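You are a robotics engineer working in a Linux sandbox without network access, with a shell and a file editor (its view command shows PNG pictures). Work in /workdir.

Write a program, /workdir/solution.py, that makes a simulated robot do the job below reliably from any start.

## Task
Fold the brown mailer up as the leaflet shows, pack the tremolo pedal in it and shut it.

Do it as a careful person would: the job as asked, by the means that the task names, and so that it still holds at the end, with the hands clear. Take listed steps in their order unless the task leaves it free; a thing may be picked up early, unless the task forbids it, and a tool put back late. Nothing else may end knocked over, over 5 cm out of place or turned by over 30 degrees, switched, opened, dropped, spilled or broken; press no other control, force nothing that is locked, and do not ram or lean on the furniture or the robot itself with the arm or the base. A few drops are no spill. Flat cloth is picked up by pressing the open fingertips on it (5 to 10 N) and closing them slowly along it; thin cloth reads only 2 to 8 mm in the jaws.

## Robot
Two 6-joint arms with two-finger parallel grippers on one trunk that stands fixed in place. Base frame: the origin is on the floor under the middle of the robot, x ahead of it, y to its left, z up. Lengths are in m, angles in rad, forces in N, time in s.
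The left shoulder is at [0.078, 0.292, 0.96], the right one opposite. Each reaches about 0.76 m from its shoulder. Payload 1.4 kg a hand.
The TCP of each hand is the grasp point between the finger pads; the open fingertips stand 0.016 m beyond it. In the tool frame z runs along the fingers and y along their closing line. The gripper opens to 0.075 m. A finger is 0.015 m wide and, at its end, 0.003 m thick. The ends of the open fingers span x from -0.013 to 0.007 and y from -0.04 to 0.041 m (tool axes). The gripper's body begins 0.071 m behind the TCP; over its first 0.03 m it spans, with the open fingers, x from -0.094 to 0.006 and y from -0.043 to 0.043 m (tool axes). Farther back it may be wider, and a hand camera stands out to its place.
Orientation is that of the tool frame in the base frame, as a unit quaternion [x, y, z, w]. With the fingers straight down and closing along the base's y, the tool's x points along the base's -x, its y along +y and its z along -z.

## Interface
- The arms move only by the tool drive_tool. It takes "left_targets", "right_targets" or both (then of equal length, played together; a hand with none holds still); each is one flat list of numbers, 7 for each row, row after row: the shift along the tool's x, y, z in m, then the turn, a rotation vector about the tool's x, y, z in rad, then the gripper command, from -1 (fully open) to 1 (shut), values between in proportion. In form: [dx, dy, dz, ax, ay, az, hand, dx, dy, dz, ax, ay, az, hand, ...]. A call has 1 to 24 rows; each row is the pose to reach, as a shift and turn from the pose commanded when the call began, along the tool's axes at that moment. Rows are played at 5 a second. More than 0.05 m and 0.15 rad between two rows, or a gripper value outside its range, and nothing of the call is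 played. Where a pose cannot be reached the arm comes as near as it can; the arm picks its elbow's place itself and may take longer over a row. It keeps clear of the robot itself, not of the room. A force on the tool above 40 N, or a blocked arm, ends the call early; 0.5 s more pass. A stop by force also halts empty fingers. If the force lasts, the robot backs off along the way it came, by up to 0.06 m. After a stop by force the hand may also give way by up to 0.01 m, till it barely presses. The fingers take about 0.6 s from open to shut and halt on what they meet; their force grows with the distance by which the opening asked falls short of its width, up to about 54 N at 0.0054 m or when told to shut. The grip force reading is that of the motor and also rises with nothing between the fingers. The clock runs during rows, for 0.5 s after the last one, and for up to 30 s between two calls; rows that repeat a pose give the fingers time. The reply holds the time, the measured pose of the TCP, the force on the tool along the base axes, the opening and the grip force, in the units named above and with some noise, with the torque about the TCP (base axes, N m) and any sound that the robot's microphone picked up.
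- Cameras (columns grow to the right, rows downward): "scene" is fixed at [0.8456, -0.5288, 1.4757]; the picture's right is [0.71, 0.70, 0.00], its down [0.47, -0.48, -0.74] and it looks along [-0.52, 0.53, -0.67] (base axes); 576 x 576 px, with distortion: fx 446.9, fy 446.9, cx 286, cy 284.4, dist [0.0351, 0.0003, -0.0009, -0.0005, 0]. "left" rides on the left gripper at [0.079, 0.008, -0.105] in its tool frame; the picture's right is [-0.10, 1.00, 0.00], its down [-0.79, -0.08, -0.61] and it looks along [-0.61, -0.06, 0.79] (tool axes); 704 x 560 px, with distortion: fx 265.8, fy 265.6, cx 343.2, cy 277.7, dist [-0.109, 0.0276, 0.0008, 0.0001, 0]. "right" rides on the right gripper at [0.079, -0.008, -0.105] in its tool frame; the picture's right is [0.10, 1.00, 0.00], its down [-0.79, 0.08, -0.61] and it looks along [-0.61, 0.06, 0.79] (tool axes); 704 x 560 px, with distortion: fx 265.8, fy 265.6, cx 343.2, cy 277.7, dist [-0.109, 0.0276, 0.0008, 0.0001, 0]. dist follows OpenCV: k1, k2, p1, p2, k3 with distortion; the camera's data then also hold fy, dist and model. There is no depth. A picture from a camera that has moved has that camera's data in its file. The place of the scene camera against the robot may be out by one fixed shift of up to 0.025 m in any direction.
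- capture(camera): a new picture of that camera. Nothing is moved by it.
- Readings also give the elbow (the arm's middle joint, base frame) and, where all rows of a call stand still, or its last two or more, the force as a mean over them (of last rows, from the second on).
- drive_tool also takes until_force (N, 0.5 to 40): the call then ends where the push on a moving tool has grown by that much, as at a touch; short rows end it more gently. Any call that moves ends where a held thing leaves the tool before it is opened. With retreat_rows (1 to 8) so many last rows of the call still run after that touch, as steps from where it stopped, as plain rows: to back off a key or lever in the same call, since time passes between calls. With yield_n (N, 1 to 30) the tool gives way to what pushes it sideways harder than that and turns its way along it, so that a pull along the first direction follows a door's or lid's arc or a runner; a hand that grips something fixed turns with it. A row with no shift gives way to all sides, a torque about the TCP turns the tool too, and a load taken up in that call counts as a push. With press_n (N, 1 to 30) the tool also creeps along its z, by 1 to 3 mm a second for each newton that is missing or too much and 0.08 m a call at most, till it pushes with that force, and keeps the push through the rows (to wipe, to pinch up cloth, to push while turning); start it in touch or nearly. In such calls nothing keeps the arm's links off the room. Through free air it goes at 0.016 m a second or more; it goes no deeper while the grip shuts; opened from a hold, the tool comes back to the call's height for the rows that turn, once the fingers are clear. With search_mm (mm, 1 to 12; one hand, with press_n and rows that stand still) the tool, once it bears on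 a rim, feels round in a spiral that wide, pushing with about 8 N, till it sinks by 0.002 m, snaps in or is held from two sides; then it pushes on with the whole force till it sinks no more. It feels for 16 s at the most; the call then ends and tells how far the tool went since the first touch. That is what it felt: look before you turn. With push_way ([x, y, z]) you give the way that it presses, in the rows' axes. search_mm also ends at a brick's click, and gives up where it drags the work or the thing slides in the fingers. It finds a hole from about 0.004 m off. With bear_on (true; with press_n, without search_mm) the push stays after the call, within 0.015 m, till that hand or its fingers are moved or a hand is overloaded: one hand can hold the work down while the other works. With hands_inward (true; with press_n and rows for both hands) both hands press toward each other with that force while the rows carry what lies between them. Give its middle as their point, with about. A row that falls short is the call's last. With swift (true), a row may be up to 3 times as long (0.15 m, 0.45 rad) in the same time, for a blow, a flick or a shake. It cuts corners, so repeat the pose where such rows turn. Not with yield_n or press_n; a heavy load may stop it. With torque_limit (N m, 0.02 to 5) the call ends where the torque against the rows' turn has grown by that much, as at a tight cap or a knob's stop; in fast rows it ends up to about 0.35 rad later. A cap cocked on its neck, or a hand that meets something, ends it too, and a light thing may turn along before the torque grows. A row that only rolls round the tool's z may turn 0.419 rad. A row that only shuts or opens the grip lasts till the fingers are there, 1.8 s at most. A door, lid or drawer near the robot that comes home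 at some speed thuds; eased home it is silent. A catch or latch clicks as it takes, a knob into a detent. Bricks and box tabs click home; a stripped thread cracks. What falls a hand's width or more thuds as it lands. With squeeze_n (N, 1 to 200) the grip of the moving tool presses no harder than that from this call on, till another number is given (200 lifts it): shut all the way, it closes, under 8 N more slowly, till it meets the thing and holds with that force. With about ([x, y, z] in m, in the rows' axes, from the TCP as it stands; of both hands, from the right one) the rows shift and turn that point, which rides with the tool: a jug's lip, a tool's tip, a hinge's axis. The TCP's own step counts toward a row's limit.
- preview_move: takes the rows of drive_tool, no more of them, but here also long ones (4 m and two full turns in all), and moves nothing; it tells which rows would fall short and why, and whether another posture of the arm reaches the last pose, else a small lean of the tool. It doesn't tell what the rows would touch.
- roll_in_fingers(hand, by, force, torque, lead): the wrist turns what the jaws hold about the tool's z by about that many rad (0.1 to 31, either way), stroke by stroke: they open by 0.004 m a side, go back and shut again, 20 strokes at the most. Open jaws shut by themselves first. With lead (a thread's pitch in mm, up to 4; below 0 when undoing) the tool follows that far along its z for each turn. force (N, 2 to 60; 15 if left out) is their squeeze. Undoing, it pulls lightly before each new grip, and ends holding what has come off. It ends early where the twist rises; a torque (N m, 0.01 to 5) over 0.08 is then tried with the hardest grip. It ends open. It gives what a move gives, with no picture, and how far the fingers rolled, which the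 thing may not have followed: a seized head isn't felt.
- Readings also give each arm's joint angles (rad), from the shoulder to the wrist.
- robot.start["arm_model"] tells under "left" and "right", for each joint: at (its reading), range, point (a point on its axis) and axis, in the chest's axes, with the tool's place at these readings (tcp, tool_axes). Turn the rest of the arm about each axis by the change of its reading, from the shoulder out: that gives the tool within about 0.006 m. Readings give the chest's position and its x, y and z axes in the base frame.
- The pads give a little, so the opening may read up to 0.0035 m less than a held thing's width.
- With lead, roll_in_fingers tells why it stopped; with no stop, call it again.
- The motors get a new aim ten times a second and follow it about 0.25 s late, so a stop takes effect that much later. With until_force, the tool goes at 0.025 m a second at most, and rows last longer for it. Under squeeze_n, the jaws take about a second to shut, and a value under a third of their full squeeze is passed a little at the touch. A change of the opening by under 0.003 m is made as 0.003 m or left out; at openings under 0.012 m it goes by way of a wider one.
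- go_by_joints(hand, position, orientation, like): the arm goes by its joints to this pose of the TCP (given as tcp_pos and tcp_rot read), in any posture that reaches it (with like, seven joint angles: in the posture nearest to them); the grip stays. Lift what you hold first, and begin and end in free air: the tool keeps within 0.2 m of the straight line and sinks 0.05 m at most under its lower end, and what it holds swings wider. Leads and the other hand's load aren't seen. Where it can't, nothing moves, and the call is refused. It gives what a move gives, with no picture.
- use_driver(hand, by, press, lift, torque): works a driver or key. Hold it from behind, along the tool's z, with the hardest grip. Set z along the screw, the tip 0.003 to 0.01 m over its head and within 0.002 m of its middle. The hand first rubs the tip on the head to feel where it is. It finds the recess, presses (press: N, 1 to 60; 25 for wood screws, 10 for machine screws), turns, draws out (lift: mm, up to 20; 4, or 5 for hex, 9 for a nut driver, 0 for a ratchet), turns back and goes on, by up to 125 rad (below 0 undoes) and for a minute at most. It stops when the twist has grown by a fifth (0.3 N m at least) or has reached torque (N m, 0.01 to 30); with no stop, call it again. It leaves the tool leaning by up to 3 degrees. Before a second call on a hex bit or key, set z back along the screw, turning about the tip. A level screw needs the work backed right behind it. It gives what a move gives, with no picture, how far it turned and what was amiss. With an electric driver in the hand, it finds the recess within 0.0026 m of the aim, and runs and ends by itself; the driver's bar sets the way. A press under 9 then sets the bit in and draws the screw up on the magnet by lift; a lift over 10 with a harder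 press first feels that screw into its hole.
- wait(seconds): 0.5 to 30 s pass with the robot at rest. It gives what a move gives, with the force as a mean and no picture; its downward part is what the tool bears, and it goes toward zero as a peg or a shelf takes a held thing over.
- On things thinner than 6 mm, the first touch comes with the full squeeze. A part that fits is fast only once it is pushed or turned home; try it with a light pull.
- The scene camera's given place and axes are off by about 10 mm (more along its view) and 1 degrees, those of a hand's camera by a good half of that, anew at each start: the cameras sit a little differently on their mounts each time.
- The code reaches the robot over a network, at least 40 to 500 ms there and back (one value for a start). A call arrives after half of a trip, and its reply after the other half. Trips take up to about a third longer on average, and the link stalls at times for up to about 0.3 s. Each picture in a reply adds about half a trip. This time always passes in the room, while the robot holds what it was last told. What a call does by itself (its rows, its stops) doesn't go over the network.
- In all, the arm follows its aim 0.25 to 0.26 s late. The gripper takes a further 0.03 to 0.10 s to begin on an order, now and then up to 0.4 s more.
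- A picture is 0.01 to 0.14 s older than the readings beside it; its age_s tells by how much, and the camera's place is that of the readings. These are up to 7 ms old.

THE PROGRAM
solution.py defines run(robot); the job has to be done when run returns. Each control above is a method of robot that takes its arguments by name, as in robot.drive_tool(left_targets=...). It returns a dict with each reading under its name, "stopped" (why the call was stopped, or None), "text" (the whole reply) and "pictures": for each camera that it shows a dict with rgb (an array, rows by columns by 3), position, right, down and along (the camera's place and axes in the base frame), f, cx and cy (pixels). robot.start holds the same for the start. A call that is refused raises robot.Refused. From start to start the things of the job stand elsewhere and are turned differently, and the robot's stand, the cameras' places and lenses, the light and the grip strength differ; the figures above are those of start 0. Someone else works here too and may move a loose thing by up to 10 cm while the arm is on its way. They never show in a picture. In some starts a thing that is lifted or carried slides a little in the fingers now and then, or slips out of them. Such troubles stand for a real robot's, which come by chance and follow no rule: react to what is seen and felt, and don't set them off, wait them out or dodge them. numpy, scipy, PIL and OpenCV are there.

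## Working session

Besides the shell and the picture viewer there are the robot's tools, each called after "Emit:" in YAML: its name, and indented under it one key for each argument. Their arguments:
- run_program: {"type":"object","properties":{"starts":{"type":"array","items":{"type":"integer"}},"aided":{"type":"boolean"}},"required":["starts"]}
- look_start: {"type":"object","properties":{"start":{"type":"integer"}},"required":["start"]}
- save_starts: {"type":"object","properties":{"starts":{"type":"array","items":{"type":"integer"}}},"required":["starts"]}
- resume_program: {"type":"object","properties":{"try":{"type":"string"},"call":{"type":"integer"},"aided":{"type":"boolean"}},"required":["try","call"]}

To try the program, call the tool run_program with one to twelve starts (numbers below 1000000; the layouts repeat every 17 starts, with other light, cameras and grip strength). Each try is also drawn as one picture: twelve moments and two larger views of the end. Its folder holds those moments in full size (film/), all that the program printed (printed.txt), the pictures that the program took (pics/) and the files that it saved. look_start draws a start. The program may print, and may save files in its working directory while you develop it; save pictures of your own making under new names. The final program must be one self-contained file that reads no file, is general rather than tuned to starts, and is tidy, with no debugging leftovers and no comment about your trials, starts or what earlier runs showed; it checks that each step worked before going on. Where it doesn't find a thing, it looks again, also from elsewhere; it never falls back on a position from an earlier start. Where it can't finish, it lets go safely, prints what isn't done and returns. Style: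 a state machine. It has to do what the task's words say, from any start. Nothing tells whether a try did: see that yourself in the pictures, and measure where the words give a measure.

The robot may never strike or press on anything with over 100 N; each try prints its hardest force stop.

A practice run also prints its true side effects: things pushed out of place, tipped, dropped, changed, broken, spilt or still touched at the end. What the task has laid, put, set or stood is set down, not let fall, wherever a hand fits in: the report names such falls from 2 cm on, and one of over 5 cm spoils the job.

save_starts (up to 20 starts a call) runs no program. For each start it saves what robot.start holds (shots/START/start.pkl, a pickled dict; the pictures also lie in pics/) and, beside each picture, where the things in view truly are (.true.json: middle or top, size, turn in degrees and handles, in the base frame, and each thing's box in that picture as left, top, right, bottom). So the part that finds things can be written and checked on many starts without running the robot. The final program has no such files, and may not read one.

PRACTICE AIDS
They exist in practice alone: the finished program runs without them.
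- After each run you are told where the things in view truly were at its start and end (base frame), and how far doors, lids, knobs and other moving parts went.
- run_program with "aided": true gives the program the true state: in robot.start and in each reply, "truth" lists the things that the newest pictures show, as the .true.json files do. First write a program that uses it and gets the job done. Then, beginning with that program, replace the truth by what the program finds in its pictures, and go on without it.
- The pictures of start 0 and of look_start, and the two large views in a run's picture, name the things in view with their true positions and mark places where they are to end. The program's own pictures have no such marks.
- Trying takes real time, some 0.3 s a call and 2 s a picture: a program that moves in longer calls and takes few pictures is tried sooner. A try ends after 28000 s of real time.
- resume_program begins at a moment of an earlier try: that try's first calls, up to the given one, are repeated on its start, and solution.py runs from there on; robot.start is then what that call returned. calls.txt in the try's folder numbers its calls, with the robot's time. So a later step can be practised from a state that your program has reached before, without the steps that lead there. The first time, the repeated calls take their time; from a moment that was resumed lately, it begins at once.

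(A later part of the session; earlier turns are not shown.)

```bash
cd /workdir; cat dev/src/b_teyes.py; tail -70 runs/098_start112/log.txt | cut -c1-220
```

```text
# ---------------------------------------------------------------- keeping track of the mailer and the pedal

TABLE = flat_pose(0, 0, 0)
FLAT_PLACE = flat_pose(390, 55, 9)     # where both hands reach all parts of the flat blank
VIEWS = [((0, -170, 130), tilt(15)), ((-10, -135, 95), tilt(52)), ((-50, -135, 100), tilt(30, -32, 20)),
         ((-50, -130, 100), tilt(5, -25, 70)), ((-30, -135, 95), tilt(38, -10, 100, -15)),
         ((-20, -140, 110), tilt(42, 0, 145, -40)), ((50, -135, 115), tilt(12, -5, 130)),
         ((20, -135, 120), tilt(10, 0, 80)), ((30, -140, 110), tilt(35, 8, 25))]
LOOKOUTS = [((0, -175, 115), tilt(12)), ((-30, -170, 120), tilt(38, 0, 90)), ((0, -200, 200), tilt(15, -10))]
PEDAL_VIEWS = [(500, -140, 190), (430, -230, 170), (520, -230, 190), (450, -60, 240)]
PLACE_SPREAD = {"x": 8, "y": 8, "turn": 3}


def gap(A, B):
    """How far two frames on the table are apart, in mm and in degrees."""
    T = inverse(A) @ B
    return np.hypot(*T[:2, 3]), abs(heading(T))


def near(A, B, distance, turn):
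    return np.all(np.array(gap(A, B)) < (distance, turn))


def best_of(sightings):
    return max(sightings, key=lambda sighting: sighting.hits * sighting.share)


class Eyes(Body):
    """Calibrates arms and cameras on the flat blank, and keeps track of the mailer and the pedal."""

    def __init__(self, robot):
        super().__init__(robot)
        self.scene_place = camera_place(robot.start["pictures"]["scene"])
        self.given = [arm.mount for arm in self.arms.values()] + [self.scene_place]
        self.mailer = {**pose_state(FLAT_PLACE), **dict.fromkeys(CREASES, 0.0)}
        self.locked = set()     # creases that can't move any more
        self.expected = {}      # the angles of those that have been worked on since the last look, if all went well
        self.calibrated = False
        self.pedal = {"x": 540, "y": -100, "turn": 0}

    def picture(self, arm=None, play=(1.0, 0.25)):
        """A picture by that hand's camera, or else by the scene camera."""
        name = arm.name if arm else "scene"
        data = self.call("capture", camera=name)["pictures"][name]
        return Picture(data, arm.true_tool(arm.q) @ arm.mount if arm else self.scene_place, play,
                       [part for each in self.arms.values() for part in each.parts()])

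    def take_view(self, p, R):
        """Take the working hand to this pose, and the other to its mirror image."""
        flip = np.diag([1, -1, 1])
        self.move([Way(p, R, 0)], [Way(flip @ p, flip @ R @ flip, 0)], step=35, turn=7.5, settle=2)

    def register(self, picture, state):
        """Find the flat blank in one picture, and the camera's place against it."""
        def refine(guess):
            guess = climb(merit_of([picture], MAILER, guess), guess, {"x": 16, "y": 16, "turn": 6})
            return fit([picture], MAILER, guess, {})

        sighting = refine(state)
        if not sighting.good(120, 0.8):
            sighting = best_of([sighting, *map(refine, sweep([picture], MAILER, state, 195, range(0, 360, 15))[:4])])
        return sighting if sighting.good(100, 0.75) else None

    def calibrate(self, views):
        """Look at the flat blank from several poses, and work out how arms and cameras differ from their readings."""
        self.box, self.side = FLAT_PLACE, RIGHT
        seen = []
        for p, R in views:
            self.take_view(p, R)
            for arm in [*self.arms.values(), None][:3 if all(view[0] for view in seen) else 2]:
                sighting = self.register(self.picture(arm, (15, 3)), self.mailer)
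                if sighting:
                    self.mailer = sighting.state
                    noise = sighting.covariance + np.diag(np.repeat([0.6, 0.003], 3) ** 2)
                    seen.append((arm, arm and arm.q, inverse(state_pose(sighting.state)) @ sighting.places[0],
                                 np.linalg.inv(np.linalg.cholesky(noise))))
        if min(sum(view[0] is arm for view in seen) for arm in self.arms.values()) < 0.6 * len(views):
            raise Hitch("the flat mailer was not seen well enough")
        self.adjust(seen)

    def adjust(self, seen):
        """Fit the corrections of arms and cameras, and the blank's place, to these views of it."""
        arm_scales = np.r_[[0.04] * 6, 0, 0.001, 0.003, 0.005, 0.005, 0.002, 3, 3, 3, 6, 6, 12, 0.01, 0.01, 0.01]
        scales = np.r_[arm_scales, arm_scales, 15, 15, 20, 0.02, 0.02, 0.02, 200, 200, 50]
        start, loads = self.mailer, [arm and arm.weight_torques(q) for arm, q, _, _ in seen]

        def misfits(x):
            x = x * scales
            for arm, mount, own in zip(self.arms.values(), self.given, x[:42].reshape(2, -1)):
                arm.offset, arm.sag, arm.stand, arm.mount = own[:6], own[6:12], pose(own[12:15]), nudged(mount, own[15:])
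            self.scene_place = nudged(self.given[2], x[42:48])
            self.mailer = {**start, **{key: start[key] + change for key, change in zip(PLACE_SPREAD, x[48:])}}
            result = []
            for (arm, q, place, weight), load in zip(seen, loads):
                camera = arm.true_tool(q, load) @ arm.mount if arm else self.scene_place
                T = inverse(state_pose(self.mailer) @ place) @ camera
                result.append(weight @ np.r_[T[:3, 3], rotation_vector(T[:3, :3])])
            return np.array(result)

        def softened(x):
            misfit = misfits(x)
            return np.r_[(misfit / (1 + np.sum(misfit ** 2, 1, keepdims=True) / 20) ** 0.25).ravel(), x]

        misfit = np.linalg.norm(misfits(least_squares(softened, np.zeros(len(scales)), max_nfev=6).x), axis=1)
        for arm in self.arms.values():
            arm.stay()
        self.box = state_pose(self.mailer)
        if np.mean(misfit > 7) > 0.12:
            raise Hitch("the views of the mailer don't agree")
        self.calibrated = True

    def look(self):
        """Measure the mailer's place and creases."""
        before, expected = self.mailer, self.expected
        guesses = [{**before, **{key: before[key] + part * (angle - before[key]) for key, angle in expected.items()}}
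                   for part in ((1, 0.5, 0) if expected else (1,))]

        def measure(guesses):
            merit = merit_of(pictures, MAILER, guesses[0])
            states = [climb(merit, guess, {**PLACE_SPREAD, **dict.fromkeys(expected, 12)}) for guess in guesses]
            state = max(states, key=lambda state: merit(state) + 0.006 * (state is states[0])
                        - 2e-4 * sum(abs(state[key] - angle) for key, angle in expected.items()))
            return fit(pictures, MAILER, state, {**PLACE_SPREAD, **{key: 8 if key in expected else 2.5
                                                                    for key in CREASES if key not in self.locked}})

        eyes = [*(arm for arm in self.arms.values() if not arm.row.force.any()), None]
        pictures = [self.picture(arm) for arm in eyes[:2]]
        sighting = measure(guesses)
        if not sighting.good(100, 0.8):
            pictures += [self.picture(arm) for arm in eyes[2:]]
            sighting = measure(guesses + [state for guess in guesses
                                          for state in sweep(pictures, MAILER, guess, 135, range(-90, 91, 15))[:2]])
        if not sighting.good(80, 0.6):
            raise Hitch("the mailer was not found")
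        self.mailer, self.box, self.expected = sighting.state, state_pose(sighting.state), {}

    def station(self):
        """The mailer's frame, or the place that is meant for it if it lies far from there."""
        frame = state_pose(self.mailer)
        return frame if near(frame, FLAT_PLACE, 80, 20) else FLAT_PLACE

    def look_around(self):
        """Look for the mailer with both hands, from one place after another."""
        for p, R in LOOKOUTS:
            self.box = self.station()
            self.take_view(p, R)
            with suppress(Hitch):
                return self.look()
        raise Hitch("the mailer was not found")

    def spot_pedal(self):
        """A picture by the right hand's camera if it shows the pedal on the table, whose place is then noted."""
        pictures = [self.picture(self.arms[RIGHT], (2.0, 0.4))]
        merit = merit_of(pictures, PEDAL, self.pedal)
        sightings = [fit(pictures, PEDAL, climb(merit, guess, {"x": 8, "y": 8, "turn": 10}), PLACE_SPREAD)
                     for guess in (self.pedal, *sweep(pictures, PEDAL, self.pedal, 240, range(0, 180, 20))[:4])]
        states = [sighting.state for sighting in sightings
                  if sighting.good(40, 0.5) and merit_of(pictures, PEDAL, sighting.state)(sighting.state) > 0.2]
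        if states:
            found, turn = max(states, key=merit), self.pedal["turn"]
            self.pedal = {**found, "turn": turn + (found["turn"] - turn + 90) % 180 - 90}
            return pictures[0]

    def find_pedal(self):
        """Look for the pedal from one place after another; gives the picture that shows it."""
        self.box, self.side = TABLE, RIGHT
        for p in PEDAL_VIEWS:
            self.move([Way(p, tilt(5, -15), 0)], settle=1)
            picture = self.spot_pedal()
            if picture:
                return picture
        raise Hitch("the pedal was not found")

    def pedal_in_box(self):
        """Look into the box with the right hand's camera."""
        self.box, self.side = state_pose(self.mailer), RIGHT
        self.move([Way([-15, -75, 135], tilt(20, 0, 90))], settle=1)
        picture = self.picture(self.work)
        top = [(u, v, 35) for u in range(-36, 37, 4) for v in range(-70, 71, 4)]
        seen = np.mean(picture.sample(PEDAL, picture.project(apply(self.box, top))) > 0.9)
        self.move([Way([-20, -170, 120], tilt(32, 0, 90))], settle=1)
        return seen > 0.14
== free box again call 356 t=748 wall=2200 B89 lw90 lbe89 rbe89 lo90 ro90 lt80 rt84 F90 li99 rfe89 ri95 lfe89
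357 hold_front: L[-45,85,110] F[0,1,0] w26 
358 hold_front: L[-47,33,44] F[0,0,0] w26 
359 hold_front: g58 L[-49,36,40] F[-1,1,18] w2 
   look#28 241 0.98 err [1.2, -0.6, 0.7] lt85/80 li95/99 1.1s
362 fold_wing: R[69,-103,110] F[-2,0,0] w0 
363 fold_wing: R[20,-45,116] F[-1,-1,1] w0 rw136
365 fold_wing: R[-22,-110,119] F[-2,0,0] w0 rw90
   look#29 219 0.95 err [-0.3, 0.6, 0.1] rw90/90 lt85/80 li95/99 1.6s
== right wing call 368 t=779 wall=2317 B89 lw90 rw90 lbe89 rbe89 lo90 ro90 lt80 rt84 F90 li99 rfe89 ri95 lfe89
369 bend_tuck: R[46,-39,180] F[0,0,1] w40 
370 bend_tuck: g58 R[47,-40,179] F[-1,-1,0] w2 L2
371 bend_tuck: g58 R[39,-41,159] F[-1,0,1] w2 L-8 T82
372 bend_tuck: R[0,-60,203] F[0,1,0] w30 L0 T40
== tuck call 373 t=794 wall=2386 B89 lw90 T40 rw90 lbe89 rbe89 lo90 ro90 lt80 rt84 F90 li99 rfe89 ri95 lfe89
374 fold_tuck: R[33,-22,192] F[0,0,2] w19 
375 fold_tuck: R[43,-24,117] F[0,1,2] w41 L7 T127
376 release_fr: L[-47,32,43] F[-2,1,1] w22 box[2,-1,-1,0,0] 
377 let_go: L[-47,79,99] F[0,0,-1] w22 box[2,-1,-1,0,0] 
378 brace_fron: L[-62,16,48] F[0,1,1] w0 box[2,-1,-1,0,0] 
379 brace_fron: L[-47,14,41] F[-1,0,1] w0 box[3,-1,-2,0,0] B91
   !! stopped in row 7 (right hand): the held thing left the tool; the commanded pose is now the measured one
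381 close_lid: g4 R[8,-24,105] F[3,1,1] w34 box[1,-4,-5,0,1] L38 T130
382 close_lid: g4 R[-9,-24,87] F[1,0,2] w34 box[1,-4,-6,0,0] L62 T121
383 close_lid: R[-12,-23,60] F[1,-1,11] w44 box[1,-4,-6,0,0] L92 T88
384 close_lid: R[-13,-25,58] F[1,0,17] w44 box[1,-4,-6,0,0] 
385 close_lid: R[-36,-22,65] F[-1,0,1] w44 box[1,-4,-6,0,0] 
386 close_lid: R[-30,-59,121] F[0,0,0] w60 box[5,-3,-6,0,0] 
387 close_lid: L[-63,113,94] F[0,0,0] w0 box[5,-3,-6,0,0] 
388 rest: R[-2,-173,115] F[0,-1,0] w60 L[-1,176,115] F[-1,0,1] w0 box[5,-3,-6,0,0] 
   look#30 397 0.95 err [-0.0, 0.2, -0.2] L98/91 T90/88 lt85/79 li95/100 1.9s
393 take_view: R[-11,-156,81] F[-1,0,1] w0 L[-9,155,79] F[-2,-1,0] w0 
   look#31 392 0.95 err [0.2, -0.2, 0.0] L59/91 lt85/79 li95/100 1.6s
!!!! HITCH lid the lid did not stay shut
397 withdraw: L[-9,-155,79] F[-1,0,1] w0 
398 withdraw: L[-9,-173,114] F[2,-1,-1] w0 
399 withdraw: R[-11,-156,81] F[-1,0,1] w0 
400 withdraw: R[-12,-176,113] F[1,0,0] w0 
401 rest: R[0,-174,115] F[-2,0,-1] w0 L[1,175,117] F[1,1,1] w0 
402 take_view: R[0,-174,115] F[-2,0,0] w0 L[1,175,116] F[0,0,0] w0 
   look#32 313 0.80 err [0.4, 0.8, 0.0] L59/91 T92/88 lt85/79 li95/100 1.0s
== recovered call 405 t=855 wall=2553 L91 B91 lw90 T88 rw90 lbe89 rbe89 lo90 ro90 lt79 rt84 F89 li100 rfe89 ri96 lfe89
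!!!! HITCH lid the lid stands half open
406 withdraw: L[0,-174,116] F[1,0,0] w0 
407 withdraw: L[0,-174,116] F[0,0,0] w0 
408 withdraw: R[0,-175,115] F[-1,-1,-1] w0 
409 withdraw: R[0,-175,115] F[-1,-1,0] w0 
410 rest: R[0,-175,115] F[-1,-1,0] w0 L[0,174,116] F[1,-1,0] w0 
411 take_view: R[0,-175,115] F[-1,0,-1] w0 L[0,174,116] F[-1,0,0] w0 
   look#33 330 0.84 err [0.2, 0.9, 0.0] L59/91 T96/88 lt85/79 li95/100 1.1s
== recovered call 414 t=864 wall=2570 L91 B91 lw90 T88 rw90 lbe89 rbe89 lo90 ro90 lt79 rt84 F89 li100 rfe89 ri96 lfe89
!!!! HITCH lid the lid stands half open
415 withdraw: L[0,-174,116] F[0,0,0] w0 
416 withdraw: L[0,-174,116] F[0,0,0] w0 
417 withdraw: R[1,-175,115] F[-1,0,1] w0 
418 withdraw: R[1,-175,115] F[-1,-1,0] w0 
419 rest: R[1,-175,115] F[-1,0,0] w0 L[0,175,116] F[0,0,0] w0 
420 take_view: R[1,-175,115] F[-1,0,0] w0 L[0,175,116] F[-1,0,1] w0 
   look#34 333 0.84 err [0.0, 1.1, 0.1] L59/91 T97/88 lt85/79 li95/100 0.7s
== recovered call 423 t=873 wall=2586 L91 B91 lw90 T88 rw90 lbe89 rbe89 lo90 ro90 lt79 rt84 F89 li100 rfe89 ri96 lfe89
!!!! HITCH lid the lid stands half open
424 withdraw: L[1,-174,116] F[0,-1,0] w0 
425 withdraw: L[1,-174,116] F[0,1,0] w0 
426 withdraw: R[1,-175,115] F[-1,0,-1] w0 
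427 withdraw: R[1,-175,115] F[-1,-1,0] w0 
428 rest: R[1,-175,115] F[0,0,0] w0 L[0,175,116] F[0,0,-1] w0 
429 take_view: R[1,-175,115] F[0,0,1] w0 L[0,175,116] F[0,-1,0] w0 
   look#35 329 0.84 err [-0.0, 1.0, -0.0] L59/91 T97/88 lt85/79 li95/100 1.1s
== recovered call 432 t=882 wall=2602 L91 B91 lw90 T88 rw90 lbe89 rbe89 lo90 ro90 lt79 rt84 F89 li100 rfe89 ri96 lfe89
GAVE UP
```

```bash
cd /workdir; cat dev/src/b_sight.py; cat dev/harness.py
```

```text
# ---------------------------------------------------------------- pictures

CARD_WARMTH, PEDAL_WARMTH = 0.47, 0.75       # log(red / blue) over that of the table


class Picture:
    """A picture reduced to the warmth of its colours, blank where it is dark or shows the robot."""

    def __init__(self, data, place, play, robot_parts):
        self.data, self.place = data, place
        self.play = np.repeat([play[0], np.radians(play[1])], 3)        # how far the camera may be off
        rgb = cv2.GaussianBlur(data["rgb"].astype(np.float32), (0, 0), 0.7) + 4
        hidden = np.zeros(rgb.shape[:2], np.uint8)
        for part in robot_parts:
            if apply(inverse(place), part)[:, 2].min() > 15:
                hull = cv2.convexHull(self.project(part).astype(np.int32))
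                cv2.fillConvexPoly(hidden, hull, 1)
                cv2.polylines(hidden, [hull], True, 1, 7)
        warmth, light = np.log(rgb[..., 0] / rgb[..., 2]), rgb.mean(2)
        self.known = (hidden == 0) & (light > 0.27 * np.percentile(light, 90))
        values = warmth[self.known] if self.known.any() else np.zeros(1)
        self.warmth = warmth - np.median(values[values < np.percentile(values, 8) + 0.07])
        self.maps = {}

    def project(self, points, place=None):
        p = apply(inverse(self.place if place is None else place), points)
        x, y = np.moveaxis(np.clip(p[..., :2] / np.maximum(p[..., 2:], 1e-3), -2.6, 2.6), -1, 0)
        k1, k2, p1, p2, k3 = self.data["dist"]
        r2 = x * x + y * y
        gain = 1 + r2 * (k1 + r2 * (k2 + r2 * k3))
        return np.stack([self.data["f"] * (x * gain + 2 * p1 * x * y + p2 * (r2 + 2 * x * x)) + self.data["cx"],
                         self.data["fy"] * (y * gain + p1 * (r2 + 2 * y * y) + 2 * p2 * x * y) + self.data["cy"]], -1)

    def likeness(self, thing):
        """1 where a pixel has the thing's colour, -1 where it has not, 0 where that can't be told."""
        if thing not in self.maps:
            self.maps[thing] = (np.clip(thing.colour(self.warmth), -1, 1) * self.known).astype(np.float32)
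        return self.maps[thing]

    def sample(self, thing, pixels):
        return map_coordinates(self.likeness(thing), [pixels[..., 1], pixels[..., 0]], order=1)


def camera_place(data):
    return pose(np.array(data["position"]) * 1000,
                nearest_rotation(np.array([data["right"], data["down"], data["along"]], float).T))


# ---------------------------------------------------------------- finding things by their outlines

class Thing:
    """Flat faces on the table. A state is a dict with x, y, turn and the angles of its creases."""

    def __init__(self, outlines, thickness, face_poses, colour):
        self.face_poses, self.colour = face_poses, colour
        self.faces, self.spans, first = {}, [], 0
        for key, outline in outlines.items():
            rim = []
            for corner, side in zip(outline, np.roll(outline, -1, 0) - outline):
                length = np.linalg.norm(side)
                count = int(length / 5) + 1
                rim += [[(*corner + side * t / count, thickness / 2), (*side / length, 0), (0, 0, thickness / 2)]
                        for t in range(count)]
            self.faces[key] = np.array(rim)
            self.spans.append(slice(first, first + len(rim)))
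            first += len(rim)

    def rim(self, state):
        """Points round all faces in the base frame, the way along at each, and half the thickness across."""
        T = state_pose(state)
        poses = self.face_poses(state)
        rims = []
        for key, rim in self.faces.items():
            P = T @ poses[key]
            rims.append(rim @ P[:3, :3].T + [P[:3, 3], (0, 0, 0), (0, 0, 0)])
        return np.concatenate(rims).transpose(1, 0, 2)

    def cover(self, picture, rims, place=None):
        """The pixels that faces with these rims cover."""
        mask = np.zeros(picture.known.shape, np.uint8)
        for rim in rims:
            pixels = np.round(picture.project(rim, place) * 8).astype(np.int32)
            for span in self.spans:
                cv2.fillPoly(mask, [pixels[span]], 1, shift=3)
        return mask


def state_pose(state):
    return flat_pose(state["x"], state["y"], state["turn"])


def pose_state(T):
    return {"x": T[0, 3], "y": T[1, 3], "turn": heading(T)}


def block(size):
    """A block with the pedal's colour, its length along y."""
    outlines, poses = {}, {}
    for axis, R in enumerate((ry(90), rx(90), np.eye(3))):
        for sign in (-1, 1):
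            outlines[axis, sign] = np.array([(1, 1), (-1, 1), (-1, -1), (1, -1)]) * np.abs(R.T @ size)[:2] / 2
            poses[axis, sign] = pose(np.array(size) / 2 * (sign * np.eye(3)[axis] + [0, 0, 1]), R)
    return Thing(outlines, 0, lambda state: poses, lambda warmth: (warmth - PEDAL_WARMTH) / 0.25)


MAILER = Thing({key: panel.outline for key, panel in PANELS.items()}, CARD, panel_poses,
               lambda warmth: (2 * warmth / CARD_WARMTH - 1) * (warmth < PEDAL_WARMTH))
PEDAL = block((42, 92, 31))


def merit_of(pictures, thing, sample):
    """A measure of how much of the thing's colour a state covers, less what else it covers; at most about 1 a picture."""
    def covers(state):
        points = thing.rim(state)[:1]
        return [thing.cover(picture, points) > 0 for picture in pictures]

    areas = [500.0 + cover.sum() for cover in covers(sample)]
    return lambda state: sum(picture.likeness(thing)[cover].sum() / area
                             for picture, cover, area in zip(pictures, covers(state), areas))


def climb(merit, state, spread):
    """Change the state, by steps that begin as large as spread, till its merit grows no more."""
    best = merit(state)
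    for scale in (1, 1, 0.5, 0.5, 0.25):
        for key, step in spread.items():
            for sign in (1, -1):
                for _ in range(3):
                    trial = {**state, key: state[key] + sign * scale * step}
                    score = merit(trial)
                    if score < best + 2e-4:
                        break
                    state, best = trial, score
    return state


def sweep(pictures, thing, state, reach, turns):
    """Likely states within reach of the given one, the best first."""
    points = thing.rim({**state, "x": 0, "y": 0, "turn": 0})[0] - [0, 0, TABLE_Z]
    points = np.concatenate([(0.7 * points[span] + 0.3 * points[span].mean(0))[::6] for span in thing.spans])
    steps = np.arange(-reach, reach + 1, 15)
    places = np.array([(state["x"] + a, state["y"] + b, TABLE_Z) for a in steps for b in steps])
    found = []
    for turn in state["turn"] + np.array(turns):
        cloud = places[:, None] + points @ rz(turn).T
        scores = sum(picture.sample(thing, picture.project(cloud)).mean(1) for picture in pictures)
        x, y, _ = places[scores.argmax()]
        found.append((scores.max(), {**state, "x": x, "y": y, "turn": turn}))
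    return [state for _, state in sorted(found, key=lambda item: -item[0])]


def match_edges(picture, place, thing, rim, reach):
    """Pair points of the thing's silhouette with the nearest edges in the picture."""
    points, along, across = rim
    cover = thing.cover(picture, (points + across, points - across), place)
    middle = picture.project(points, place)
    normals = (picture.project(points + along, place) - middle)[:, ::-1] * [1, -1]
    normals /= np.linalg.norm(normals, axis=1)[:, None] + 1e-12
    sides = np.sign(np.sum((picture.project(points + across, place) - middle) * normals, 1))
    index, sides, normals = np.tile(np.arange(len(points)), 2), np.r_[sides, -sides][:, None], np.r_[normals, -normals]
    pixels = picture.project(points[index] + sides * across[index], place)

    def beside(offsets):
        return pixels[:, None] + np.array(offsets)[:, None] * normals[:, None]

    probes = beside([-2, 2, 4])
    covered = map_coordinates(cover, [probes[..., 1], probes[..., 0]], order=0, cval=1)
    keep = (covered == [1, 0, 0]).all(1)
    index, sides, normals, pixels = index[keep], sides[keep], normals[keep], pixels[keep]
    offsets = np.arange(-reach - 2, reach + 2.6, 0.5)
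    values = picture.sample(thing, beside(offsets))
    before, after, offsets = values[:, 4:-5], values[:, 5:-4], offsets[4:-5]
    edges = (before > 0) & (after <= 0) & (values[:, :-9] > 0.3) & (values[:, 9:] < -0.3)
    offsets = np.where(edges, offsets + 0.5 * before / np.maximum(before - after, 1e-6), np.inf)
    offsets = offsets[np.arange(len(offsets)), np.abs(offsets).argmin(1)]
    hit = np.isfinite(offsets)
    missed = ~hit & (np.abs(picture.sample(thing, beside([-3, 3]))) > 0.5).all(1)
    return index[hit], sides[hit], normals[hit], pixels[hit] + offsets[hit, None] * normals[hit], missed.sum()


def nudged(place, change):
    return place @ pose(change[:3], rotation(change[3:]))


@dataclass
class Sighting:
    state: dict
    places: list            # of the cameras
    covariance: np.ndarray  # of the free parts of the state, then of those places
    hits: int               # points of the silhouette that lie on an edge
    share: float            # their share among those that could be told

    def good(self, hits=60, share=0.7):
        return self.hits >= hits and self.share >= share


def fit(pictures, thing, state, spread):
    """Lay the silhouette on the edges, by changing what spread names and the places of the cameras."""
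    scales = np.concatenate([list(spread.values()), *[picture.play for picture in pictures]])

    def unpack(x):
        x = x * scales
        return ({**state, **{key: state.get(key, 0) + change for key, change in zip(spread, x)}},
                [nudged(picture.place, change) for picture, change in zip(pictures, x[len(spread):].reshape(-1, 6))])

    def gaps(x):
        trial, places = unpack(x)
        points, _, across = thing.rim(trial)
        return np.concatenate([np.sum((picture.project(points[index] + sides * across[index], place) - edges) * normals, 1)
                               for picture, place, (index, sides, normals, edges, _) in zip(pictures, places, matches)])

    x = np.zeros(len(scales))
    for reach in (16, 12, 8, 5, 4, 3, 3):
        trial, places = unpack(x)
        matches = [match_edges(picture, place, thing, thing.rim(trial), reach) for picture, place in zip(pictures, places)]
        gap = gaps(x)
        J = np.array([(gaps(x + change) - gap) / 1e-3 for change in np.eye(len(x)) * 1e-3]).T
        change = np.zeros(len(x))
        for _ in range(6):
            weights = 2.5 / reach ** 2 / (1 + ((gap + J @ change) / (0.3 * reach)) ** 2)
            information = J.T @ (J * weights[:, None]) + np.eye(len(x))
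            change = -np.linalg.solve(information, J.T @ (weights * gap) + x)
        x += change
    hits = int(np.sum(np.abs(gaps(x)) < 2))
    return Sighting(*unpack(x), np.linalg.inv(information) * np.outer(scales, scales), hits,
                    hits / (1 + len(gap) + sum(match[-1] for match in matches)))
"development harness: truth instead of perception, checkpoints, logs"
import sys,glob,pickle,os,types,json,time,traceback
sys.path.insert(0,'/workdir/dev')
import numpy as np
def load():
    m=types.ModuleType('sol'); sys.modules['sol']=m
    src='\n\n'.join(open(f).read() for f in sorted(glob.glob('/workdir/dev/src/*.py')))
    open('/workdir/tmp/sol_all.py','w').write(src)
    exec(compile(src,'/workdir/tmp/sol_all.py','exec'),m.__dict__); return m
S=load()
LAST={}; _fit=S.fit; _ls=S.least_squares
def fit(*a): LAST['fit']=_fit(*a); return LAST['fit']
S.fit=fit
def ls(f,*a,**k): r=_ls(f,*a,**k); LAST['misfit']=np.linalg.norm(r.fun[:-len(r.x)].reshape(-1,6),axis=1); return r
S.least_squares=ls
KEY={'front wall':'front','back wall':'back','lid':'lid','tuck flap':'tuck'}; SH={'front':'F','back':'B','lid':'L','tuck':'T'}
for s,n in ((1,'left'),(-1,'right')):
    for a,k,c in (('front ear','front ear','fe'),('back ear','back ear','be'),('outer wall','outer','o'),('wall top','top','t'),('inner wall','inner','i'),('lid wing','wing','w')):
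        KEY[n+' '+a]=(k,s); SH[k,s]=n[0]+c
class Dev(S.Job):
    gauge=np.eye(4); npic=0
    def setup(s,robot):
        s.log=open('log.txt','w'); s.texts=open('texts.txt','w'); s.trace=[]; s.verbose=True; s.looks=[]; s.pedals=[]; s.shots=[]; s.npic=0; s.wall=time.time()
    def absorb(s,r):
        if not r.get('truth'): return
        s.seen=set()
        for t in r['truth']:
            if t['name']=='brown mailer': s.rawbox=S.flat_pose(t['centre'][0]*1000,t['centre'][1]*1000,t['yaw']+90); s.tbox=s.gauge@s.rawbox; s.ttilt=(t['tilt'],t['centre'][2]*1000-741)
            elif t['name']=='tremolo pedal': s.tpedal=t
            elif t['name'][13:] in KEY: s.tang[KEY[t['name'][13:]]]=t['now']; s.seen.add(KEY[t['name'][13:]])
    def call(s,name,**a):
        r=super().call(name,**a); s.ncall+=1; s.absorb(r); s.grasp={n:r.get(n+'_grasp_force',0) for n in ('left','right')}; s.time=r.get('time',s.time)
        odd=[l for l in r['text'].split('\n') if any(w in l for w in ('sound','heard','short','stopped','click'))]
        print(s.ncall,r['text'],file=s.texts)
        if odd: s.say('   !!',' | '.join(odd)[:260])
        return r
    def say(s,*a): print(*a,file=s.log); s.log.flush()
    def plan(s,arm,ways,step,turn):
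        rows=super().plan(arm,ways,step,turn); s.last[arm.name]=(ways[-1],rows); return rows
    fine=0
    def move(s,work=(),hold=(),**k):
        if s.fine==1 and work and not hold and len(work)>1:
            for w in work: ok=s.move1([w],**k)
            return ok
        return s.move1(work,hold,**k)
    def move1(s,work=(),hold=(),**k):
        s.last={}; a0=dict(s.tang); ok=super().move(work,hold,**k)
        f=sys._getframe(2); o='%d %s:'%(s.ncall,f.f_code.co_name[:10])
        for arm in (s.work,s.hold):
            if arm.name in s.last:
                if s.grasp[arm.name]>2 and arm.opening>1: o+=' g%.0f'%s.grasp[arm.name]
                w=s.last[arm.name][0]; o+=' %s%s F%s w%.0f'%(arm.name[0].upper(),np.round(s.where(arm,w.finger,w.x)).astype(int).tolist(),np.round(s.box_vector(arm.felt)).astype(int).tolist(),arm.opening)
        D=S.inverse(S.state_pose(s.mailer) if hasattr(s,'mailer') else s.box)@s.tbox; e=np.round([D[0,3],D[1,3],S.heading(D),*s.ttilt]).astype(int)
        if np.abs(e).max()>1: o+=' box%s'%e.tolist()
        o+=' '+' '.join('%s%d'%(SH[k],round(v)) for k,v in s.tang.items() if abs(v-s.shown.get(k,0))>(0.9 if s.fine else 2.5))
        s.shown.update({k:v for k,v in s.tang.items() if abs(v-s.shown.get(k,0))>(0.9 if s.fine else 2.5)})
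        s.trace.append(dict(call=s.ncall,tag=f.f_code.co_name,rows={n:[(r.commanded,r.width,r.goal) for r in v[1]] for n,v in s.last.items()},now={a.name:(a.q,a.row.width,a.tip()) for a in s.arms.values()},box=s.tbox,a0=a0,a1=dict(s.tang)))
        if s.verbose: s.say(o.replace(', ',','))
        return ok
    def picture(s,arm=None,play=(1.0,0.25)):
        p=super().picture(arm,play); s.npic+=1; s.lastpic=p
        s.shots.append((s.npic,arm.name if arm else 'scene',p.place,play,[part for e in s.arms.values() for part in e.parts()])); return p
    def look(s,**k):
        s.shots=[]; before=dict(s.mailer); expected=dict(s.expected); t=time.process_time(); ok=False
        try: super().look(**k); ok=True
        finally:
            s.looks.append(dict(tag=sys._getframe(1).f_code.co_name,shots=s.shots,before=before,expected=expected,locked=set(s.locked),truth={**S.pose_state(s.tbox),**s.tang},found=dict(s.mailer),ok=ok)); s.shots=[]
            if not ok: s.say('   look#%d FAILED %d %.2f'%(len(s.looks)-1,LAST['fit'].hits,LAST['fit'].share))
            if ok: s.say('   look#%d'%(len(s.looks)-1),'%d %.2f'%(LAST['fit'].hits,LAST['fit'].share),'err',err(s),' '.join('%s%d/%d'%(SH[k],round(s.mailer[k]),round(v)) for k,v in s.tang.items() if abs(v-s.mailer[k])>3 or k in (expected or {})),'%.1fs'%(time.process_time()-t))
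    def adjust(s,seen):
        t=time.process_time()
        try: super().adjust(seen)
        finally:
            s.gauge=S.state_pose(s.mailer)@S.inverse(s.rawbox); s.tbox=s.gauge@s.rawbox
            s.say('   calib n%d misfit %.1f max %.1f gauge'%(len(seen),LAST['misfit'].mean(),LAST['misfit'].max()),np.round([*(s.tbox-s.rawbox)[:2,3],S.heading(s.gauge)],1).tolist(),'at',np.round([s.mailer[k] for k in('x','y','turn')]).tolist(),'%.0fs'%(time.process_time()-t))
    def spot_pedal(s):
        s.shots=[]; before=dict(s.pedal); ok=super().spot_pedal(); t=getattr(s,'tpedal',None)
        s.pedals.append(dict(shots=s.shots,before=before,truth=t,gauge=s.gauge))
        if t:
            D=S.inverse(s.gauge@S.flat_pose(t['centre'][0]*1000,t['centre'][1]*1000,t['yaw']-90))@S.state_pose(s.pedal)
            s.say('   pedal',bool(ok),'true',t['centre'],t['yaw'],'tilt',t.get('tilt'),'err',np.round([D[0,3],D[1,3],(S.heading(D)+90)%180-90],1).tolist())
        return ok
    def pedal_in_box(s):
        r=super().pedal_in_box(); p=s.lastpic; top=[(u,v,35) for u in range(-36,37,4) for v in range(-70,71,4)]; t=getattr(s,'tpedal',None)
        s.say('   in box',r,'%.2f'%np.mean(p.sample(S.PEDAL,p.project(S.apply(s.box,top)))>0.3),'true',t and np.round(S.apply(S.inverse(s.rawbox),np.array(t['centre'])*1000)).tolist(),t and (round(t['yaw']+90-S.heading(s.rawbox)),t.get('tilt'))); return r
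    def choose_grasp(s):
        g=super().choose_grasp(); s.say('   grasp',round(S.heading(g[0])),g[1:]); return g
    def snap(s,*cams):
        for c in cams: s.call('capture',camera=c)
    def checkpoint(s,name):
        s.call('wait',seconds=0.5)
        s.say('== %s call %d t=%.0f wall=%.0f'%(name,s.ncall,s.time,time.time()-s.wall),' '.join('%s%d'%(SH[k],round(v)) for k,v in s.tang.items() if abs(v)>2))
        d={k:v for k,v in s.__dict__.items() if k not in('robot','log','trace','texts','looks','shots','pedals','lastpic')}
        pickle.dump(d,open('/workdir/tmp/ck/%s.pkl'%ckname(s.lastreply()),'wb'))
    def lastreply(s): return dict(time=s.time,left_tcp_pos=s.arms[1].reading[:3,3]/1000)
    def finish(s):
        pickle.dump((s.arms,s.trace),open('trace.pkl','wb')); pickle.dump(s.looks,open('looks.pkl','wb')); pickle.dump(s.pedals,open('pedals.pkl','wb'))
def ckname(r): return '%.1f_%d_%d'%(r['time'],round(r['left_tcp_pos'][0]*1e4),round(r['left_tcp_pos'][1]*1e4))
def nearest_ck(r):
    want=np.array([float(x) for x in ckname(r).split('_')]); best=None
    for f in sorted(glob.glob('/workdir/tmp/ck/*.pkl'),key=os.path.getmtime,reverse=True):
        d=np.abs(np.array([float(x) for x in os.path.basename(f)[:-4].split('_')])-want)@[20,1,1]
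        if best is None or d<best[0]-1e-6: best=(d,f)
    if best[0]>6: print('checkpoint far',best,want)
    return best[1]
class Aided(Dev):
    def locate(s,*a,**k): s.box=s.tbox.copy(); s.angles={**dict(back=79,front=60),**{k:v for k,v in s.tang.items() if not(isinstance(s.robot,object) and type(s.robot).__name__=='Fake')}}
def make(robot,cls=Aided,cal='004_start15'):
    if robot.start['time']>0:
        j=cls.__new__(cls); j.__dict__.update(pickle.load(open(nearest_ck(robot.start),'rb'))); j.robot=robot
    else:
        j=cls(robot); j.ncall=0; j.tang={}; j.shown={}; j.time=0; j.absorb(robot.start)
        if cal:
            C=pickle.load(open('/workdir/tmp/cal.pkl','rb'))
            for a in j.arms.values():
                x=C[cal,a.name][0]; a.offset=x[:6]; a.sag=x[15:21]; a.stand=S.pose([x[12]*1000,x[13]*1000,0],S.rotation([0,0,x[14]])); a.stay()
            j.locate()
    j.setup(robot); return j
def play(robot,steps,**k):
    j=make(robot,**k)
    try:
        for st in steps:
            name,*args=st if isinstance(st,tuple) else (st,)
            if callable(name): name(j); continue
            getattr(j,name)(*args); j.checkpoint(name+str([a for a in args if np.isscalar(a)] or ''))
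    finally: j.finish()
    return j
def err(j,state=None,T=None):
    D=S.inverse(j.tbox)@(S.state_pose(state or j.mailer) if T is None else T); return np.round([D[0,3],D[1,3],S.heading(D)],1).tolist()

def go(robot,state=None,until=None,tries=2,before=None,fine=()):
    j=make(robot,cls=Dev,cal=None); state=state or getattr(j,'next','survey'); hitches=S.Counter()
    try:
        if before: before(j)
        while state and state!=until:
            j.side,method,following,again=S.STATES[state]; j.fine=2 if state in fine or fine=='all' else 0
            try:
                getattr(j,method)(); j.next=following; j.checkpoint(state); state=following
            except (S.Hitch,robot.Refused) as h:
                j.say('!!!! HITCH',state,str(h)[:200]); hitches[state]+=1
                ok=j.recover()
                j.next=again; j.checkpoint('recovered' if ok else 'NOT RECOVERED')
                if hitches[state]>=tries or not ok: j.say('GAVE UP'); break
                state=again
        if not state: j.say('DONE')
    except Exception: j.say(traceback.format_exc()); raise
    finally: j.finish()
    return j
```

```bash
cd /workdir; grep -n "look#\|HITCH" runs/098_start95/log.txt | tail -22 | cut -c1-200; ls runs/098_start95 runs/098_start112; ls runs/098_start112/pics | tail -16; cat /tmp/p5.py; echo; for r in runs/098_* runs/097_*; do echo $r; grep "look#" $r/log.txt | grep " L[0-9-]*/" | tail -3 | cut -c1-120; done
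```

```text
260:   look#23 305 0.91 err [0.6, -0.7, -0.3] lt85/82 0.9s
265:   look#24 276 0.91 err [1.1, 0.3, 0.2] lt85/82 0.8s
269:   look#25 252 0.98 err [-0.0, 0.3, -0.2] lw88/90 lt85/82 1.2s
274:   look#26 374 0.97 err [1.6, -0.5, -0.0] lt85/82 0.9s
279:   look#27 224 0.95 err [1.1, -0.8, -0.7] lt85/82 0.9s
283:   look#28 116 0.86 err [-0.2, 0.9, -0.3] rw90/90 lt85/82 1.3s
305:   look#29 379 0.97 err [0.5, -0.7, 0.1] L98/92 T90/88 lt85/82 1.8s
307:   look#30 356 0.96 err [0.2, -1.0, 0.2] L77/92 T92/88 lt85/82 1.5s
308:!!!! HITCH lid the lid did not stay shut
315:   look#31 377 0.85 err [0.5, -1.3, 0.0] L80/92 T91/88 lt85/82 1.0s
321:   look#32 386 0.97 err [0.3, -1.1, 0.2] L99/92 T90/88 lt85/82 1.8s
323:   look#33 367 0.94 err [0.7, -1.0, 0.1] L80/92 lt85/82 1.3s
324:!!!! HITCH lid the lid did not stay shut
331:   look#34 456 0.97 err [-0.6, -1.4, 0.0] L85/92 lt85/82 1.0s
337:   look#35 382 0.97 err [0.2, -1.4, 0.0] L99/92 T90/88 lt85/82 2.1s
339:   look#36 365 0.94 err [0.5, -1.0, 0.2] L79/92 lt85/82 1.5s
340:!!!! HITCH lid the lid did not stay shut
347:   look#37 423 0.94 err [0.4, -1.5, 0.1] L84/92 lt85/82 1.0s
353:   look#38 399 0.99 err [0.4, -1.2, 0.1] L99/92 T90/88 lt85/82 1.3s
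355:   look#39 353 0.95 err [0.7, -0.7, 0.1] L76/92 T92/88 lt85/82 1.9s
356:!!!! HITCH lid the lid did not stay shut
363:   look#40 377 0.85 err [0.7, -1.3, 0.0] L79/92 T92/88 lt85/82 1.1s
runs/098_start112:
calls.txt
film
film.png
log.txt
looks.pkl
pedals.pkl
pics
printed.txt
solution.py
texts.txt
trace.pkl

runs/098_start95:
calls.txt
film
film.png
log.txt
looks.pkl
pedals.pkl
pics
printed.txt
solution.py
texts.txt
trace.pkl
447_left.json
447_left.png
448_right.json
448_right.png
457_left.json
457_left.png
458_right.json
458_right.png
466_left.json
466_left.png
467_right.json
467_right.png
475_left.json
475_left.png
476_right.json
476_right.png
import sys; sys.path.insert(0,'/workdir/dev')
from clear import *
run=sys.argv[1]; call=int(sys.argv[2])
arms,trace=pickle.load(open('/workdir/runs/%s/trace.pkl'%run,'rb')); arm=arms[-1]
t=[t for t in trace if t['call']==call][0]; box=t['box']; PP=S.panel_poses(t['a1'])
def near(tip,w,lim=25):
    C,q,miss=cloud(arm,tip,w,t['now']['right'][0]); out=[]
    for p,V0 in C.items():
        for k,T in PP.items():
            V=S.apply(S.inverse(box@T),V0); ij=np.clip(np.round(V[:,:2]+400).astype(int),0,899)
            d=np.hypot(SDF[k][ij[:,0],ij[:,1]],np.maximum(np.abs(V[:,2]-1.35)-1.35,0)); j=d.argmin()
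            if d[j]<lim and not(p[0]=='f' and k=='base'): out.append((round(d[j]),p,SH.get(k,k),np.round(S.apply(S.inverse(box),V0[j])).astype(int).tolist()))
    m=np.degrees(np.minimum(q-arm.limits[:,0],arm.limits[:,1]-q))
    return 'j%d %.0f '%(m.argmin()+1,m.min()),sorted(out)[:5]
print(near(t['now']['right'][2],44))
for a in eval(sys.argv[3]):
    print(a,*near(box@S.pose([-3,0,20],S.tilt(*a)),44))
print()
for al in (32,22,40):
  for b,tn in ((-5,0),(-6,0),(-7,0),(-5,3),(-6,3),(-7,4)):
    for u in (0,3):
        r=near(box@S.pose([u,0,21],S.tilt(al,b,90,tn)),44,9)
        if al==32 or (b,tn,u)==(-6,0,3): print(al,b,tn,u,r[0],[(x[0],x[1],x[2]) for x in r[1]])

runs/098_start100
   look#26 408 0.98 err [-0.8, -1.8, -0.5] rt85/81 L98/92 T90/88 2.0s
   look#27 402 0.94 err [-0.5, -1.3, -0.4] rt85/81 L87/92 1.7s
runs/098_start112
   look#33 330 0.84 err [0.2, 0.9, 0.0] L59/91 T96/88 lt85/79 li95/100 1.1s
   look#34 333 0.84 err [0.0, 1.1, 0.1] L59/91 T97/88 lt85/79 li95/100 0.7s
   look#35 329 0.84 err [-0.0, 1.0, -0.0] L59/91 T97/88 lt85/79 li95/100 1.1s
runs/098_start80
   look#32 425 0.91 err [-1.0, -2.0, -0.1] L110/91 T78/88 rt85/82 lt85/80 li95/99 1.8s
   look#33 424 0.90 err [-0.4, -1.6, -0.0] L114/91 T79/88 rt85/82 lt85/80 li95/99 1.6s
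runs/098_start84
   look#32 482 0.96 err [-0.3, -2.8, -0.4] L96/92 T81/88 lt85/81 li95/98 ri95/98 rt85/81 2.1s
   look#33 400 0.86 err [-0.2, -3.1, -0.3] L107/92 T81/88 lt85/81 li95/98 ri95/98 rt85/81 1.4s
runs/098_start85
   look#28 417 0.95 err [-0.2, -1.1, 0.1] L97/91 T90/88 rt85/81 1.8s
   look#29 406 0.95 err [-0.3, -0.1, 0.3] L88/91 rt85/81 1.1s
runs/098_start86
   look#30 375 0.99 err [-0.7, 1.0, 1.1] L97/92 T90/88 1.7s
   look#31 370 0.87 err [-0.4, 4.1, 0.9] L89/92 1.9s
runs/098_start87
   look#33 430 0.96 err [-0.1, -1.4, 0.2] rt85/82 lt85/81 li95/98 L104/92 T84/88 2.3s
   look#34 506 0.91 err [0.1, 0.7, 0.4] rt85/82 lt85/81 li95/98 L89/92 T85/88 1.7s
runs/098_start88
   look#29 429 0.94 err [-0.5, -1.9, -0.3] L98/92 T90/88 rt85/80 lt85/81 ri95/99 li95/99 2.0s
   look#30 428 0.94 err [0.6, -1.7, -0.1] L88/92 rt85/80 lt85/81 ri95/99 li95/99 1.6s
runs/098_start90
   look#30 483 0.98 err [-0.1, -0.5, 0.4] rt85/81 L98/91 T90/88 2.4s
   look#31 502 0.98 err [0.2, 0.9, 0.4] rt85/81 L88/91 1.6s
runs/098_start91
   look#25 266 0.94 err [-1.3, -1.5, -0.1] lfe91/94 lt39/48 li16/5 B93/91 lbe91/97 rt85/82 L-2/1 T3/0 1.7s
   look#34 483 0.96 err [-1.0, -2.2, -0.6] rt85/82 L98/91 T90/88 1.3s
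   look#35 466 0.92 err [-0.3, -0.3, -0.6] rt85/82 L88/91 1.6s
runs/098_start93
   look#27 403 0.94 err [-0.1, 0.5, 0.2] rt85/82 L98/91 T90/88 1.8s
   look#28 360 0.88 err [0.1, 1.1, 0.1] rt85/82 L85/91 1.5s
runs/098_start95
   look#38 399 0.99 err [0.4, -1.2, 0.1] L99/92 T90/88 lt85/82 1.3s
   look#39 353 0.95 err [0.7, -0.7, 0.1] L76/92 T92/88 lt85/82 1.9s
   look#40 377 0.85 err [0.7, -1.3, 0.0] L79/92 T92/88 lt85/82 1.1s
runs/097_start64
   look#27 414 0.95 err [-0.2, 0.1, 0.2] lt85/81 li95/98 L85/91 T90/88 rt85/82 1.5s
   look#28 389 0.85 err [0.2, -0.3, 0.4] lt85/81 li95/98 L88/91 rt85/82 1.4s
runs/097_start65
   look#32 429 0.98 err [-0.4, -0.6, -0.8] lt85/82 L96/92 T81/88 1.2s
   look#33 400 0.92 err [0.2, -0.3, -0.8] lt85/82 L108/92 T81/88 1.1s
runs/097_start67
   look#30 483 0.94 err [0.4, -2.7, -0.5] L97/91 T81/88 lt85/80 li95/99 ri95/99 rt85/80 1.9s
   look#31 409 0.95 err [0.2, -1.9, -0.4] L107/91 T81/88 lt85/80 li95/99 ri95/99 rt85/80 1.5s
runs/097_start70
   look#31 458 0.93 err [-0.3, -1.7, 0.1] lt85/81 L86/91 T90/88 1.6s
   look#32 448 0.90 err [0.7, 0.2, 0.1] lt85/81 L88/91 1.2s
runs/097_start71
   look#30 443 0.95 err [-0.1, -1.6, 0.1] L99/92 T90/88 lw86/90 lt85/81 li95/98 2.6s
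   look#31 432 0.91 err [-0.1, -1.9, 0.2] L88/92 lw86/90 lt85/81 li95/98 1.9s
runs/097_start72
   look#28 470 0.95 err [-0.9, -1.5, 0.2] ri95/99 rt85/81 T90/88 L97/92 1.6s
   look#29 380 0.94 err [-0.3, 0.4, 0.2] ri95/99 rt85/81 L87/92 1.6s
runs/097_start73
   look#28 537 0.97 err [0.4, -2.0, -0.2] L95/91 T82/88 1.9s
   look#29 437 0.94 err [0.6, -0.8, -0.1] L109/91 T82/88 1.5s
runs/097_start74
   look#30 422 0.95 err [-1.1, -0.6, -0.5] L99/92 T90/88 1.7s
   look#31 493 0.97 err [-0.8, 1.0, -0.5] L88/92 1.3s
runs/097_start75
   look#31 443 0.94 err [-1.5, -1.6, -0.7] lt85/81 li95/98 L98/92 T90/88 1.3s
   look#32 410 0.91 err [-0.7, -1.5, -0.6] lt85/81 li95/98 L88/92 0.9s
runs/097_start77
   look#28 464 0.95 err [-0.5, -0.9, 0.4] L83/91 T91/88 1.4s
   look#29 399 0.93 err [-0.2, -1.0, 0.4] L88/91 T91/88 1.5s
runs/097_start78
   look#27 488 0.91 err [1.2, -0.4, 0.2] B87/89 L4/1 rbe91/94 ri17/1 rt36/49 1.7s
   look#42 465 0.97 err [0.4, -2.9, -0.1] L95/91 T81/88 1.6s
   look#43 414 0.92 err [1.0, -1.9, -0.1] L107/91 T81/88 1.2s
runs/097_start79
   look#28 383 0.95 err [-0.5, 1.0, 0.4] lt85/79 li95/100 L85/92 rt85/82 T96/88 1.4s
   look#29 386 0.88 err [0.2, -0.4, 0.4] lt85/79 li95/100 L88/92 rt85/82 T96/88 1.5s
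```

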